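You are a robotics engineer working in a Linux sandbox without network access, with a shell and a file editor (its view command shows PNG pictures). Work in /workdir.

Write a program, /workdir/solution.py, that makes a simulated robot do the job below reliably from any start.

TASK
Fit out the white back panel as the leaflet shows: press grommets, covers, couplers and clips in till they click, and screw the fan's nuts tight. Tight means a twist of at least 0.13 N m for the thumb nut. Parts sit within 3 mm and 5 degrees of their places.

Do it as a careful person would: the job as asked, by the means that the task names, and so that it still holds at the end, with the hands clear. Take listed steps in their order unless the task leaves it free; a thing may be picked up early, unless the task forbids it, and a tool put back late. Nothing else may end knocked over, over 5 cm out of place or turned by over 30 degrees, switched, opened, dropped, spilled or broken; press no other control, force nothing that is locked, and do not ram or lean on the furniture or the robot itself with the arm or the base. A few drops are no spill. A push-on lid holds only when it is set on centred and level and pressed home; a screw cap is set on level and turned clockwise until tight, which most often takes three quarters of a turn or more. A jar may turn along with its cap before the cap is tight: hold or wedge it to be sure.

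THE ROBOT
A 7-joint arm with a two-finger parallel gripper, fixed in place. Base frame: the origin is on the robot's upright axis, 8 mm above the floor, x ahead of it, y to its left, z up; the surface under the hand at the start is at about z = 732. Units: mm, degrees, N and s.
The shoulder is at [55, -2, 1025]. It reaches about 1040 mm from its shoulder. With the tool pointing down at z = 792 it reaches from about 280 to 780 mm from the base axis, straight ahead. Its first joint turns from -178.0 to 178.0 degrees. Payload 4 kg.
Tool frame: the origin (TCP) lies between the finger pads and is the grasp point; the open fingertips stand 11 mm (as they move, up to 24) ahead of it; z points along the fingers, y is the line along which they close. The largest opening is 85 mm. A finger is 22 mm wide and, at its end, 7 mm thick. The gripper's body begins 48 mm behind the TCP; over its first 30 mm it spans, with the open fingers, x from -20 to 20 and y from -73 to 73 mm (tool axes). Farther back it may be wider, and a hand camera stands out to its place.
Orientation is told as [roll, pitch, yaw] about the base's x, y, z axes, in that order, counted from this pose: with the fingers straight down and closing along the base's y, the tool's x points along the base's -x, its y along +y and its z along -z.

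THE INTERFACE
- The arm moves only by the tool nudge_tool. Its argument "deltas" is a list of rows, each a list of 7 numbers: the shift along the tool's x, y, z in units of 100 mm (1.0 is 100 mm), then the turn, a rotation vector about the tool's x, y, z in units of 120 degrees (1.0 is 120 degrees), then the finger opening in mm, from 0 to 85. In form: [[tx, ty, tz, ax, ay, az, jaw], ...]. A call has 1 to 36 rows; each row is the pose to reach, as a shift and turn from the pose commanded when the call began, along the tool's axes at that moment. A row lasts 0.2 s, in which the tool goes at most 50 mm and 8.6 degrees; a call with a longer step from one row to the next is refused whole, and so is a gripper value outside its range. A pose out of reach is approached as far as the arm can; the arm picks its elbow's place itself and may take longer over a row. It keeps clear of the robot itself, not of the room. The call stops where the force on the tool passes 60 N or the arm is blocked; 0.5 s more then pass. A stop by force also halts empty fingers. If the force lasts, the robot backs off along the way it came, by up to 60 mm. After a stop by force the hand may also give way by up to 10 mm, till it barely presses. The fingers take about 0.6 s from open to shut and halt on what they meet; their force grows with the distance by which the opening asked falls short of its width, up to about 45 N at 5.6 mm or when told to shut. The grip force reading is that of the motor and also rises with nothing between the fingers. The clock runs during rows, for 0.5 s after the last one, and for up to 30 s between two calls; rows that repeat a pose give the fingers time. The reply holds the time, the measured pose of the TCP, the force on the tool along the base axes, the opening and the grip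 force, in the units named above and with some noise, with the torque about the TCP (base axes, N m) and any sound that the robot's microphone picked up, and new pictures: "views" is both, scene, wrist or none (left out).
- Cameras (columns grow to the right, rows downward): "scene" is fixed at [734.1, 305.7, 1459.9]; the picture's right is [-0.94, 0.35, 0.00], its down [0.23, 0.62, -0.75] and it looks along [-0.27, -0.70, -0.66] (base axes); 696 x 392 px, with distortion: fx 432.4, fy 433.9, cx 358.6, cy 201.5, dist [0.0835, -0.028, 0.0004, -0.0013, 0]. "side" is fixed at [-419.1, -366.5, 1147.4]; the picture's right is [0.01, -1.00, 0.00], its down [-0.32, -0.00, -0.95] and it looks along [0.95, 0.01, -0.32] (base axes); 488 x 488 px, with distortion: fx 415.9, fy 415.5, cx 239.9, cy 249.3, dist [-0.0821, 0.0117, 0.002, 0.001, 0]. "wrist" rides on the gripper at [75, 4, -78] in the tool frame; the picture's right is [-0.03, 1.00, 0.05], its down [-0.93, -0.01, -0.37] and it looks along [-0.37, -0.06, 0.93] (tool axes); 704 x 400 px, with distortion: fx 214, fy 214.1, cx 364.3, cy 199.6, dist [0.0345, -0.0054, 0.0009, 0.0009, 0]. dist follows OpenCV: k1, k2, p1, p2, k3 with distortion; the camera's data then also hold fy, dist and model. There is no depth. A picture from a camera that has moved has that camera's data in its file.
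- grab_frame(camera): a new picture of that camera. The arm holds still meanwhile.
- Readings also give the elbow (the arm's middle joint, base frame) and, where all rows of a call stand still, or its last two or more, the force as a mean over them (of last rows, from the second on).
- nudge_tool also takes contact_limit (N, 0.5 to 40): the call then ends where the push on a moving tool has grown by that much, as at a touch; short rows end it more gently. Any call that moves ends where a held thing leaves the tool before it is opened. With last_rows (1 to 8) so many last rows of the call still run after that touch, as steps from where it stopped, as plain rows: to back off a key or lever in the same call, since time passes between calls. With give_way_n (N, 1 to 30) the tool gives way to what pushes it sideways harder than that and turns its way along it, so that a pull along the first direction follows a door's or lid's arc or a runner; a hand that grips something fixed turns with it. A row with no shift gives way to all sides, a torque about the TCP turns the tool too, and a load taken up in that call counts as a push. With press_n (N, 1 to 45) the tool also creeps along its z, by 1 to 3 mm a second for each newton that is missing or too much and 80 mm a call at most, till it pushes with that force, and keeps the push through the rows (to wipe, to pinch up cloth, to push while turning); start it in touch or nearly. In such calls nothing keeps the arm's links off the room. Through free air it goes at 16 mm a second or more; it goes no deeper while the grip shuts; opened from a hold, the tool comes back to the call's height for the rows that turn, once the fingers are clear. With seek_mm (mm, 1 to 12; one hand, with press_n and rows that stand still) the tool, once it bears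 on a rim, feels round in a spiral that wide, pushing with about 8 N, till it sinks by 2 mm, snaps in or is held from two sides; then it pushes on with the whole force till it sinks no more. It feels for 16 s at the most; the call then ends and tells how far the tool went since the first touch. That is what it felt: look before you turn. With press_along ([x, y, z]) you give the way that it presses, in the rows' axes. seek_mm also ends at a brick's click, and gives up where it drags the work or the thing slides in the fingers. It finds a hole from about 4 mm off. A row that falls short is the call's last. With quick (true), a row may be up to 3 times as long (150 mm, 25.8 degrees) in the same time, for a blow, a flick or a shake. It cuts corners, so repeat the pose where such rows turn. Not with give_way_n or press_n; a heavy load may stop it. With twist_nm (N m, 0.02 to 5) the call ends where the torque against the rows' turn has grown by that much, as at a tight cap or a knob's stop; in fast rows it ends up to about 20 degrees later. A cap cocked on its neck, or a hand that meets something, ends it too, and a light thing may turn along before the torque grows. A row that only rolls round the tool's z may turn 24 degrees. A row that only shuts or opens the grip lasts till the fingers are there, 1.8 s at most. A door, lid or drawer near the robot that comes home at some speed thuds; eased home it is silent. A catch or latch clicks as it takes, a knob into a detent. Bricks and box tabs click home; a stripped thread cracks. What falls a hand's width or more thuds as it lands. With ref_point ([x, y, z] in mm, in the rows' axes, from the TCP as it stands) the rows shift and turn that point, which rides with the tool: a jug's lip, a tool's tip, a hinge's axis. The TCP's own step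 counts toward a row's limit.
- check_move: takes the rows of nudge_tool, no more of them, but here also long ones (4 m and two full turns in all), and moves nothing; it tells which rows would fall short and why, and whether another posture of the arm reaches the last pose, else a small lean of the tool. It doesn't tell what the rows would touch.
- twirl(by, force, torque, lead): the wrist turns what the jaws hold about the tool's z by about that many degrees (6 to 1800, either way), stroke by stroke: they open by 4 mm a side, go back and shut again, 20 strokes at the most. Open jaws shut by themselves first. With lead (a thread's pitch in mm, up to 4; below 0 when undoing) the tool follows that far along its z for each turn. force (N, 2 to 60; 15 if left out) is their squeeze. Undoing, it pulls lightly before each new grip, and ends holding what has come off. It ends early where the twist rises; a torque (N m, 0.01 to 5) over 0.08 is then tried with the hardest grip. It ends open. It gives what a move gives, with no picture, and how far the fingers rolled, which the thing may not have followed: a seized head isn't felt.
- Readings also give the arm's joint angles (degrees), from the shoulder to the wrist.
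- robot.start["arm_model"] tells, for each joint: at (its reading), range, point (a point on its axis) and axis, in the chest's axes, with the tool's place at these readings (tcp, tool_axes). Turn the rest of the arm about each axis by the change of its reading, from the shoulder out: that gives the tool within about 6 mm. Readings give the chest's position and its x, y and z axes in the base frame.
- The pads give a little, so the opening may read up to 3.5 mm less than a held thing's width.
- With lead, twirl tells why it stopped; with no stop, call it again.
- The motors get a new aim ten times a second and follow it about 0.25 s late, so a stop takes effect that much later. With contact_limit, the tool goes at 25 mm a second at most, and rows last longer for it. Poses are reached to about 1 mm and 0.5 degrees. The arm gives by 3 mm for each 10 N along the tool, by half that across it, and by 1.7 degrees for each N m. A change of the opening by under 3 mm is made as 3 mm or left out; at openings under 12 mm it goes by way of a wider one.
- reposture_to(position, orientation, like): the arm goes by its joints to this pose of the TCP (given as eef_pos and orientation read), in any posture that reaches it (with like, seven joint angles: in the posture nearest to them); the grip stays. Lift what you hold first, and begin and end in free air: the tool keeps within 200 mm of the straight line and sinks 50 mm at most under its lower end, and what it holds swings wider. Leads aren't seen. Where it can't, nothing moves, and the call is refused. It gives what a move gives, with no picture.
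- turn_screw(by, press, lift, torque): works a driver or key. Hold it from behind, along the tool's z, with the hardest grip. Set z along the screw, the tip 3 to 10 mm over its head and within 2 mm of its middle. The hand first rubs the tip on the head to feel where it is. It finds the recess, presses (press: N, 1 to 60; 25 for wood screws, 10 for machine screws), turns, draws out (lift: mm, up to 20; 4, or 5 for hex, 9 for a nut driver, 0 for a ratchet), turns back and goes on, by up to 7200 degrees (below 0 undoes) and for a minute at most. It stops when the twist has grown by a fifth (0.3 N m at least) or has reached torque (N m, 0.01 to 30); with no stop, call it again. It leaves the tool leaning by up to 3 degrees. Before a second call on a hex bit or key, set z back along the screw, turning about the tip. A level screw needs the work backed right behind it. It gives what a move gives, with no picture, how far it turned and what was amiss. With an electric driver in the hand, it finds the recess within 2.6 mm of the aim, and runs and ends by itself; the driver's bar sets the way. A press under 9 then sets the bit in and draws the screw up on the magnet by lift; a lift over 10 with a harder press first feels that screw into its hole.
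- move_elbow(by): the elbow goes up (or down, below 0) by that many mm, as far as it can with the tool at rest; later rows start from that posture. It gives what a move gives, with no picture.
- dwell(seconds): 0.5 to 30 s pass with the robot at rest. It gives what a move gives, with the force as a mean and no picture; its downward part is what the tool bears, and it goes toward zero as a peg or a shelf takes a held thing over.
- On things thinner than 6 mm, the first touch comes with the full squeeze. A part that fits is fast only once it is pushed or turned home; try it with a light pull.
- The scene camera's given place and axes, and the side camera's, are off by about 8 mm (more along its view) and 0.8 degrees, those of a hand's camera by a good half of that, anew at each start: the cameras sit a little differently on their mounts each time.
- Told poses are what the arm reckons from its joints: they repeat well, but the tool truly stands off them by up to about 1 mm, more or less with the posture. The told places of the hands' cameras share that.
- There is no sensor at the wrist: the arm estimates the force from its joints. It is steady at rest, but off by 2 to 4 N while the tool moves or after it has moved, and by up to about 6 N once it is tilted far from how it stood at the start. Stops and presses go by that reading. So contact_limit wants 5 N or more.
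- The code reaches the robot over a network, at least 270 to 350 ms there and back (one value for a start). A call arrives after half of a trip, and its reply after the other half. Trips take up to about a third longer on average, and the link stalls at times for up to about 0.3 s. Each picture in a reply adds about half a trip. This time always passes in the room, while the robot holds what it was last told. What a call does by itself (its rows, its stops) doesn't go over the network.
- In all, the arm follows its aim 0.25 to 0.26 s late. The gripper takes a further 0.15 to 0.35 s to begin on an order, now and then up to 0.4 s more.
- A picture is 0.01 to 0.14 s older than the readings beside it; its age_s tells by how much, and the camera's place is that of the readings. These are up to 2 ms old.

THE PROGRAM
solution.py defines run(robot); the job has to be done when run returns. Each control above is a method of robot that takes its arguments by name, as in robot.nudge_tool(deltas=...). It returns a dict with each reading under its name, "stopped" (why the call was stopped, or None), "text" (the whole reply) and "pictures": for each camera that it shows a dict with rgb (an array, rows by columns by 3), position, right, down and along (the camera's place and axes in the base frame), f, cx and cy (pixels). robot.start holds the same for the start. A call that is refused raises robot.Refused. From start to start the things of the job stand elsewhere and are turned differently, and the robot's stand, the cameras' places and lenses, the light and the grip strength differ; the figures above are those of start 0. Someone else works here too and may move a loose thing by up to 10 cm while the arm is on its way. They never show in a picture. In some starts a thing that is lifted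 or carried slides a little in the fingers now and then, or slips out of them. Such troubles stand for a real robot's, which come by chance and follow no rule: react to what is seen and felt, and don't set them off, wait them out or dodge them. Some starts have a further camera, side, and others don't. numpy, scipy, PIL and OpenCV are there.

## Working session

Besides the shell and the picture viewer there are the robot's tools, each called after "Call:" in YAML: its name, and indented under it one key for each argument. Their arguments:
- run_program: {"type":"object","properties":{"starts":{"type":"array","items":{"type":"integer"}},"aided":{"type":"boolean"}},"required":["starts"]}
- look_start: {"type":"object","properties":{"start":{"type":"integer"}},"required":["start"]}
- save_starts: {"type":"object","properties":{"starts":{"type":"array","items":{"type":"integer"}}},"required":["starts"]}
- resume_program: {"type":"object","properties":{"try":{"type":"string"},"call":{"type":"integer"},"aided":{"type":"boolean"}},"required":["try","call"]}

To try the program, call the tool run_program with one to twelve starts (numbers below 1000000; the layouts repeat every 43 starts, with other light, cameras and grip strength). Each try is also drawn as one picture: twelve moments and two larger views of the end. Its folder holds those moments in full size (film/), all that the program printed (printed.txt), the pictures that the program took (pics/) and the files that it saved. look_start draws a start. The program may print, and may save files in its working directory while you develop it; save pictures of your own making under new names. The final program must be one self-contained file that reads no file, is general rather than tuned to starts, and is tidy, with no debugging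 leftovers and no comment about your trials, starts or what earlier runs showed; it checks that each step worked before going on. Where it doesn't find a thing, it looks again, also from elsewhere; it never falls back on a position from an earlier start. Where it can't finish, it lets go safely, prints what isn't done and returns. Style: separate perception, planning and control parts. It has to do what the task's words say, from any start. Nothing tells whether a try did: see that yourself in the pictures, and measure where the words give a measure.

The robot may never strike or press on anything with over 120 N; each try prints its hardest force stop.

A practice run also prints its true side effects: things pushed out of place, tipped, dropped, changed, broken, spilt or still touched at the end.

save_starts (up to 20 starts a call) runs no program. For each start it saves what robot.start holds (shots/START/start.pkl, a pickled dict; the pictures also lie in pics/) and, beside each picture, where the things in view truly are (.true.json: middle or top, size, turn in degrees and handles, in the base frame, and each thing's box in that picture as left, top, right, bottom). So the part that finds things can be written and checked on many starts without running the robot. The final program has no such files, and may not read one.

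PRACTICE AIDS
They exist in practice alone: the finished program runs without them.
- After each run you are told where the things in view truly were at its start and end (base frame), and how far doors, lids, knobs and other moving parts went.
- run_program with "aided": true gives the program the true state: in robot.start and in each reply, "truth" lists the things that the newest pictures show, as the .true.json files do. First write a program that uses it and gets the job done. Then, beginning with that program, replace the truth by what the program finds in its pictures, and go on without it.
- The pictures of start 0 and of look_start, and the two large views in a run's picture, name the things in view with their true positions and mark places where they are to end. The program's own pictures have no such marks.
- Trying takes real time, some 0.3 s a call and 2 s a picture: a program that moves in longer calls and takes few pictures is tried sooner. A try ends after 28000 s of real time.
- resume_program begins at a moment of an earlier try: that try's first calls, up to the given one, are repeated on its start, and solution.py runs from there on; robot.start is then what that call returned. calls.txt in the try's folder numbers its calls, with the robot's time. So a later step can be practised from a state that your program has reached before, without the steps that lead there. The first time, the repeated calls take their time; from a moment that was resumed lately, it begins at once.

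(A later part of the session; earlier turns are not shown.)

```bash
cd /workdir && cat src/p_job.py dev/xdev.py dev/x5.py dev/build.sh dev/common.py
```

```text
# ======================================================================================
# Control 2: the job
# ======================================================================================

NUT_TORQUE = 0.2
NUT_PITCH = 0.7
NUT_BORE = 6.4
SNAP_ZONE = 2.6


class Setback(Exception):
    """A step did not work as meant; the part has to be looked at anew."""


class Fitter:
    def __init__(self, robot):
        self.robot = robot
        self.arm = Arm(robot)
        self.eye = (inverse(self.arm.pose) @ View(robot.start["pictures"]["wrist"]).told)[:3, 3]
        self.scene = self.plan = None

    # ---- getting to know the bench ----

    def sight_panel(self):
        fits = [search_panel(View(picture), (200, -100), 700, SEARCH_HEIGHT)
                for picture in self.robot.start["pictures"].values()]
        T, share = max(fits, key=lambda fit: fit[1])
        return flat(*T[:3, 3], yaw_of(T))

    def measure_panel(self, panel):
        def over(y, z, yaw, lean):
            return pose(apply(panel, (0, y, z)), attitude(yaw_of(panel) + 270 + yaw, lean))

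        self.arm.move(over(-30, 170, -90, 0))
        T, share = search_panel(self.arm.look(), panel[:2, 3], 60, panel[2, 3])
        panel = flat(*T[:3, 3], yaw_of(T))
        views, sightings = [], []
        for stance in ((0, 90, -90, 0), (-20, 90, 0, -18), (-40, 90, 0, 25), (-10, 90, 0, 0), (0, 90, 90, 0)):
            self.arm.move(over(*stance))
            view = self.arm.look()
            T, share = fit_panel(view, panel, (20, 14, 9, 5, 3, 2, 1.5))
            if share > 0.8:
                views.append(view)
                sightings.append(T)
        self.arm.seat, T, misfit = calibrate(views, sightings)
        self.eye = (inverse(self.arm.pose) @ view.told @ self.arm.seat)[:3, 3]
        log("calib", len(views), self.arm.seat[:3, 3], turn_of(self.arm.seat), T[:3, 3], turn_of(T), misfit, view.focal)
        self.scene = Scene(flat(*T[:3, 3], yaw_of(T)))
        self.plan = Planner(self.scene, self.eye)

    def survey(self):
        scene = self.scene
        for index in (1, 0):
            tray = scene.trays[index]
            views = []
            for y in (65, -25):
                self.travel(self.plan.vantage(apply(tray, (0, y, 0)), 175, yaw_of(tray) + 270))
                views.append(self.arm.look())
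            for kind in KINDS.values():
                waiting = [part for part in scene.parts if part.kind is kind and part.pose is None]
                if waiting:
                    found = find_upright(views, kind, tray, np.array(TRAY_SIZE) / 2, [])
                    for part, (share, T) in zip(waiting, found):
                        part.pose = T
                    log("survey", index, kind.name, [(round(s, 2), self.local(T)) for s, T in found])

    def local(self, T):
        D = inverse(self.scene.panel) @ T
        return [round(float(x), 1) for x in (*D[:3, 3], yaw_of(D), tilt_of(D))]

    # ---- moving about ----

    def travel(self, goal, part=None, hold=None):
        way = self.plan.way(self.arm.pose, goal, self.arm.gap if hold else max(self.arm.gap, self.arm.jaw), part, hold)
        if not self.arm.move(*way, step=15 if hold else 35):
            raise Setback("the arm was stopped on its way: " + self.arm.reply["stopped"])

    def check_hold(self, hold):
        if self.arm.gap < hold.width - 3:
            raise Setback("it is not in the fingers")

    # ---- taking a part ----

    def pick(self, part, hold, at):
        arm, kind = self.arm, part.kind
        hover = raised(hold.tool(at), kind.top + 14)
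        arm.jaw = min(85, hold.width + 30)
        self.travel(pose(hover[:3, :3] @ (-60, 0, 0) * (1, 1, 0) + 12 * UP) @ hover
                    if abs(wrist_roll(hover)) < 60 else raised(hover, 12))
        views = [arm.look()]
        self.travel(hover)
        views.append(arm.look())
        screens = self.scene.others(part)
        at, share = fit_shape(views, kind.shape, at, upright_give(kind), screens=screens)
        log("pick", part.name, self.local(at), round(share, 2), "roll %.0f lean %.0f" % (wrist_roll(hover), yaw_and_lean(hover)[1]), arm.reply["joint angles"])
        if fit_shape(views[-1:], kind.shape, at, upright_give(kind), screens=screens)[1] < SURE - 0.1:
            raise Setback("it is no longer where it was")
        part.pose = at
        tool = hold.tool(at)
        arm.grip(hold.width + PLAY)
        arm.trim(raised(tool, kind.top + 2))
        if arm.touch(tool, 8):
            raise Setback("the fingers met something")
        arm.grip(0)
        if abs(arm.gap - hold.width) > 2.5:
            raise Setback("the fingers did not shut on it")
        in_tool = inverse(arm.pose) @ at
        log("  shut", arm.gap, in_tool[:3, 3] - hold.in_tool[:3, 3])
        in_tool[1, 3] = 0
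        hold = Hold(in_tool, arm.gap)
        arm.move(raised(arm.pose, kind.peg + 3), step=3, rest=0)
        self.check_hold(hold)
        return hold

    # ---- putting a part in ----

    def entry(self, part):
        """How high over its place a part is when it first meets its hole or stud."""
        return part.kind.peg or STUD_TOP - part.place[2]

    def line_up(self, part, hold, put):
        """Look at the part and the panel in one picture. Returns the hold and goal as they are seen."""
        view = self.arm.look()
        in_tool, share = find_in_hand(view, part.kind, self.arm.pose, hold.in_tool)
        log("  inhand", round(share, 2), in_tool[:3, 3] - hold.in_tool[:3, 3], turn_of(in_tool[:3, :3] @ hold.in_tool[:3, :3].T))
        if share > SURE - 0.15:
            slide = norm(in_tool[:3, 3] - hold.in_tool[:3, 3])
            tipped = norm(turn_of(in_tool[:3, :3] @ hold.in_tool[:3, :3].T))
            hold = Hold(pose(in_tool[:3, 3], (in_tool if tipped > 2.5 else hold.in_tool)[:3, :3]), hold.width)
        screens = self.scene.others(part)[1:] + [(part.kind.shape, self.arm.pose @ hold.in_tool)]
        panel, share = fit_panel(view, self.scene.panel, (4, 2, 1.5), (3, 3, 1, 0.2, 0.2, 1), screens)
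        seen = panel @ inverse(self.scene.panel) @ put
        log("  panel", round(share, 2), (inverse(put) @ seen)[:3, 3], turn_of(inverse(put) @ seen))
        if share > 0.7:
            put = flat(*seen[:3, 3], yaw_of(seen))
        return hold, put

    def lower(self, part, hold, put):
        """Lower the part into its hole or over its studs, as far as it goes without force."""
        arm, entry = self.arm, self.entry(part)
        rest = SNAP_ZONE if part.kind.peg else entry - NUT_BORE + 1.2 if part.kind.name == "nut" else 1.5
        self.travel(raised(hold.tool(put), entry + 8), part, hold)
        for attempt in range(3):
            self.check_hold(hold)
            hold, seen = self.line_up(part, hold, put)
            tool = hold.tool(seen)
            arm.trim(raised(tool, entry + 2.5))
            log("  trim", arm.pose[:3, 3] - raised(tool, entry + 2.5)[:3, 3])
            for _ in range(3):
                arm.touch(raised(tool, -1))
                self.check_hold(hold)
                log("  touch h=%.1f" % (arm.pose[2, 3] - tool[2, 3]), arm.pose[:2, 3] - tool[:2, 3], arm.force)
                if arm.pose[2, 3] - tool[2, 3] < rest:
                    return hold, tool
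                before = arm.pose[2, 3]
                arm.press(9, rows=3, seek_mm=2.5)
                log("  seek h=%.1f" % (arm.pose[2, 3] - tool[2, 3]), arm.pose[:2, 3] - tool[:2, 3], arm.force)
                arm.ease()
                if arm.pose[2, 3] - tool[2, 3] < rest:
                    return hold, tool
                if before - arm.pose[2, 3] < 1.5:
                    break
                tool = pose((*(arm.pose[:2, 3] - tool[:2, 3]), 0)) @ tool
            arm.move(raised(arm.pose, tool[2, 3] + entry + 8 - arm.pose[2, 3]), step=4)
        raise Setback("it does not go in")

    def push_home(self, snaps):
        """Push until a snap is heard. Returns whether one was."""
        for force in (20, 32, 45):
            if self.arm.snaps == snaps:
                self.arm.press(force, rows=10)
                log("  press", force, self.arm.force, self.arm.reply.get("heard"), self.arm.reply["stopped"])
        self.arm.ease()
        return self.arm.snaps > snaps

    def let_go(self, part, hold):
        self.arm.ease()
        part.pose = self.arm.pose @ hold.in_tool
        self.arm.grip(hold.width + PLAY)
        self.arm.move(raised(self.arm.pose, part.kind.top + 14), step=6)

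    def tighten(self, part, tool):
        arm = self.arm
        arm.press(5, rows=5)
        for _ in range(6):
            reply = arm.note(self.robot.twirl(by=1800, force=15, torque=NUT_TORQUE, lead=NUT_PITCH))
            log("  twirl h=%.1f" % (arm.pose[2, 3] - tool[2, 3]), {k: reply.get(k) for k in ("stopped", "fingers rolled", "strokes", "heard", "torque", "joint angles")})
            if reply["stopped"]:
                break
        arm.jaw = arm.gap
        return bool(reply["stopped"])

    def fit(self, part):
        arm = self.arm
        plan = self.plan.transfer(part)
        if plan is None:
            raise Setback("no hold on it can be reached")
        hold, at, put = plan
        hold = self.pick(part, hold, at)
        snaps = arm.snaps
        hold, tool = self.lower(part, hold, put)
        if part.kind.name == "nut":
            part.done = self.tighten(part, tool)
            arm.move(raised(arm.pose, 25), step=6)
        else:
            part.done = self.push_home(snaps) if part.kind.peg else True
            self.let_go(part, hold)
        part.pose = put
        T, share = fit_shape([arm.look()], part.kind.shape, put, (0.01, 0.01, 3, 0, 0, 0), screens=[])
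        log("  done", part.done, self.local(T), round(share, 2))
        arm.straighten()

    def work(self):
        self.measure_panel(self.sight_panel())
        self.survey()
        for part in self.scene.parts:
            if part.pose is None:
                continue
            try:
                self.fit(part)
            except Setback as setback:
                log("SETBACK", part.name, setback, self.local(self.arm.pose), self.arm.gap, self.arm.reply["text"].split("\n")[-1])
                self.dev_lost(part)
        self.arm.move(raised(self.arm.pose, 120))
        log("END", [part.name for part in self.scene.parts if not part.done])

import pickle
np.set_printoptions(suppress=True,precision=2,linewidth=200)
def log(*a): print('[%d]'%len(Rec.calls),*[('%.2f'%x if isinstance(x,float) else x) for x in a])
class Rec:
    calls=[]
    def __init__(s,robot): s.robot=robot; s.start=robot.start; s.Refused=robot.Refused
    def __getattr__(s,name):
        def call(**k):
            try: r=getattr(s.robot,name)(**k)
            except s.Refused as e:
                Rec.calls.append((name,k,str(e))); log('REFUSED',name,str(e)); raise
            Rec.calls.append((name,k,dict(r)))
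            if r.get('heard') and r['heard']!='snap': log('HEARD',r['heard'])
            return r
        return call
def recorded(robot,job):
    try: job(Rec(robot))
    finally: pickle.dump((dict(robot.start),Rec.calls),open('rec.pkl','wb'))
def dev_lost(self,part):
    a=self.arm; spot=a.pose[:3,3].copy(); spot[2]=self.scene.panel[2,3]-12
    a.ease(); a.grip(85 if a.gap<3 else a.gap+8); a.move(raised(a.pose,50)); a.jaw=85; part.pose=None
    for dx,dy in ((0,30),(60,-20),(-60,-20)):
        self.travel(self.plan.vantage(spot+self.scene.panel[:3,:3]@(dx,dy,0),170,yaw_of(self.scene.panel)+270)); a.look()
    for t in Rec.calls[-1][2].get('truth',[]):
        if t['name'].split()[-1]==part.kind.name.split()[-1]: log('   truth',t['name'],apply(inverse(self.scene.panel),t['centre']),t['yaw'],t['tilt'])
Fitter.dev_lost=dev_lost
def run(robot): recorded(robot,lambda r:Fitter(r).work())
#!/bin/bash
# usage: build.sh experiment.py  -> library + experiment ; build.sh -> final
cd /workdir
if [ -n "$1" ]; then cat src/[a-y]_*.py "$@" > solution.py; else cat src/[a-z]_*.py > solution.py; fi
python3 -m py_compile solution.py
import sys,pickle,glob,json,os
sys.path.insert(0,'/workdir/dev')
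for _f in sorted(glob.glob('/workdir/src/[a-y]_*.py')):
    exec(compile(open(_f).read(),_f,'exec'))
from PIL import Image
from mont import mont
np.set_printoptions(suppress=True,precision=2,linewidth=170)
def toim(a): return Image.fromarray(np.clip(a,0,255).astype(np.uint8))
def overlay(view,items,S=3,crop=None,gam=.7):
    im=cv2.resize(np.clip(255*(np.clip(view.rgb,0,255)/255)**gam,0,255).astype(np.uint8),None,fx=S,fy=S,interpolation=cv2.INTER_CUBIC)
    for pts,col in items:
        uv,ok=view.project(pts)
        for u,v in (uv[ok]+.5)*S-.5: 
            if abs(u)<1e4 and abs(v)<1e4: cv2.circle(im,(int(round(u)),int(round(v))),1 if S>3 else 0,col,-1)
    if crop is not None:
        c=(view.project(np.array([crop[0]]))[0][0]*S).astype(int);h=int(crop[1]*S)
        return Image.fromarray(im).crop((c[0]-h,c[1]-h,c[0]+h,c[1]+h))
    return Image.fromarray(im)
def edges_of(view,shape,T,floor=-1e9,screens=()):
    return apply(T,visible_edges(view,shape,T,floor,list(screens))[0])
```

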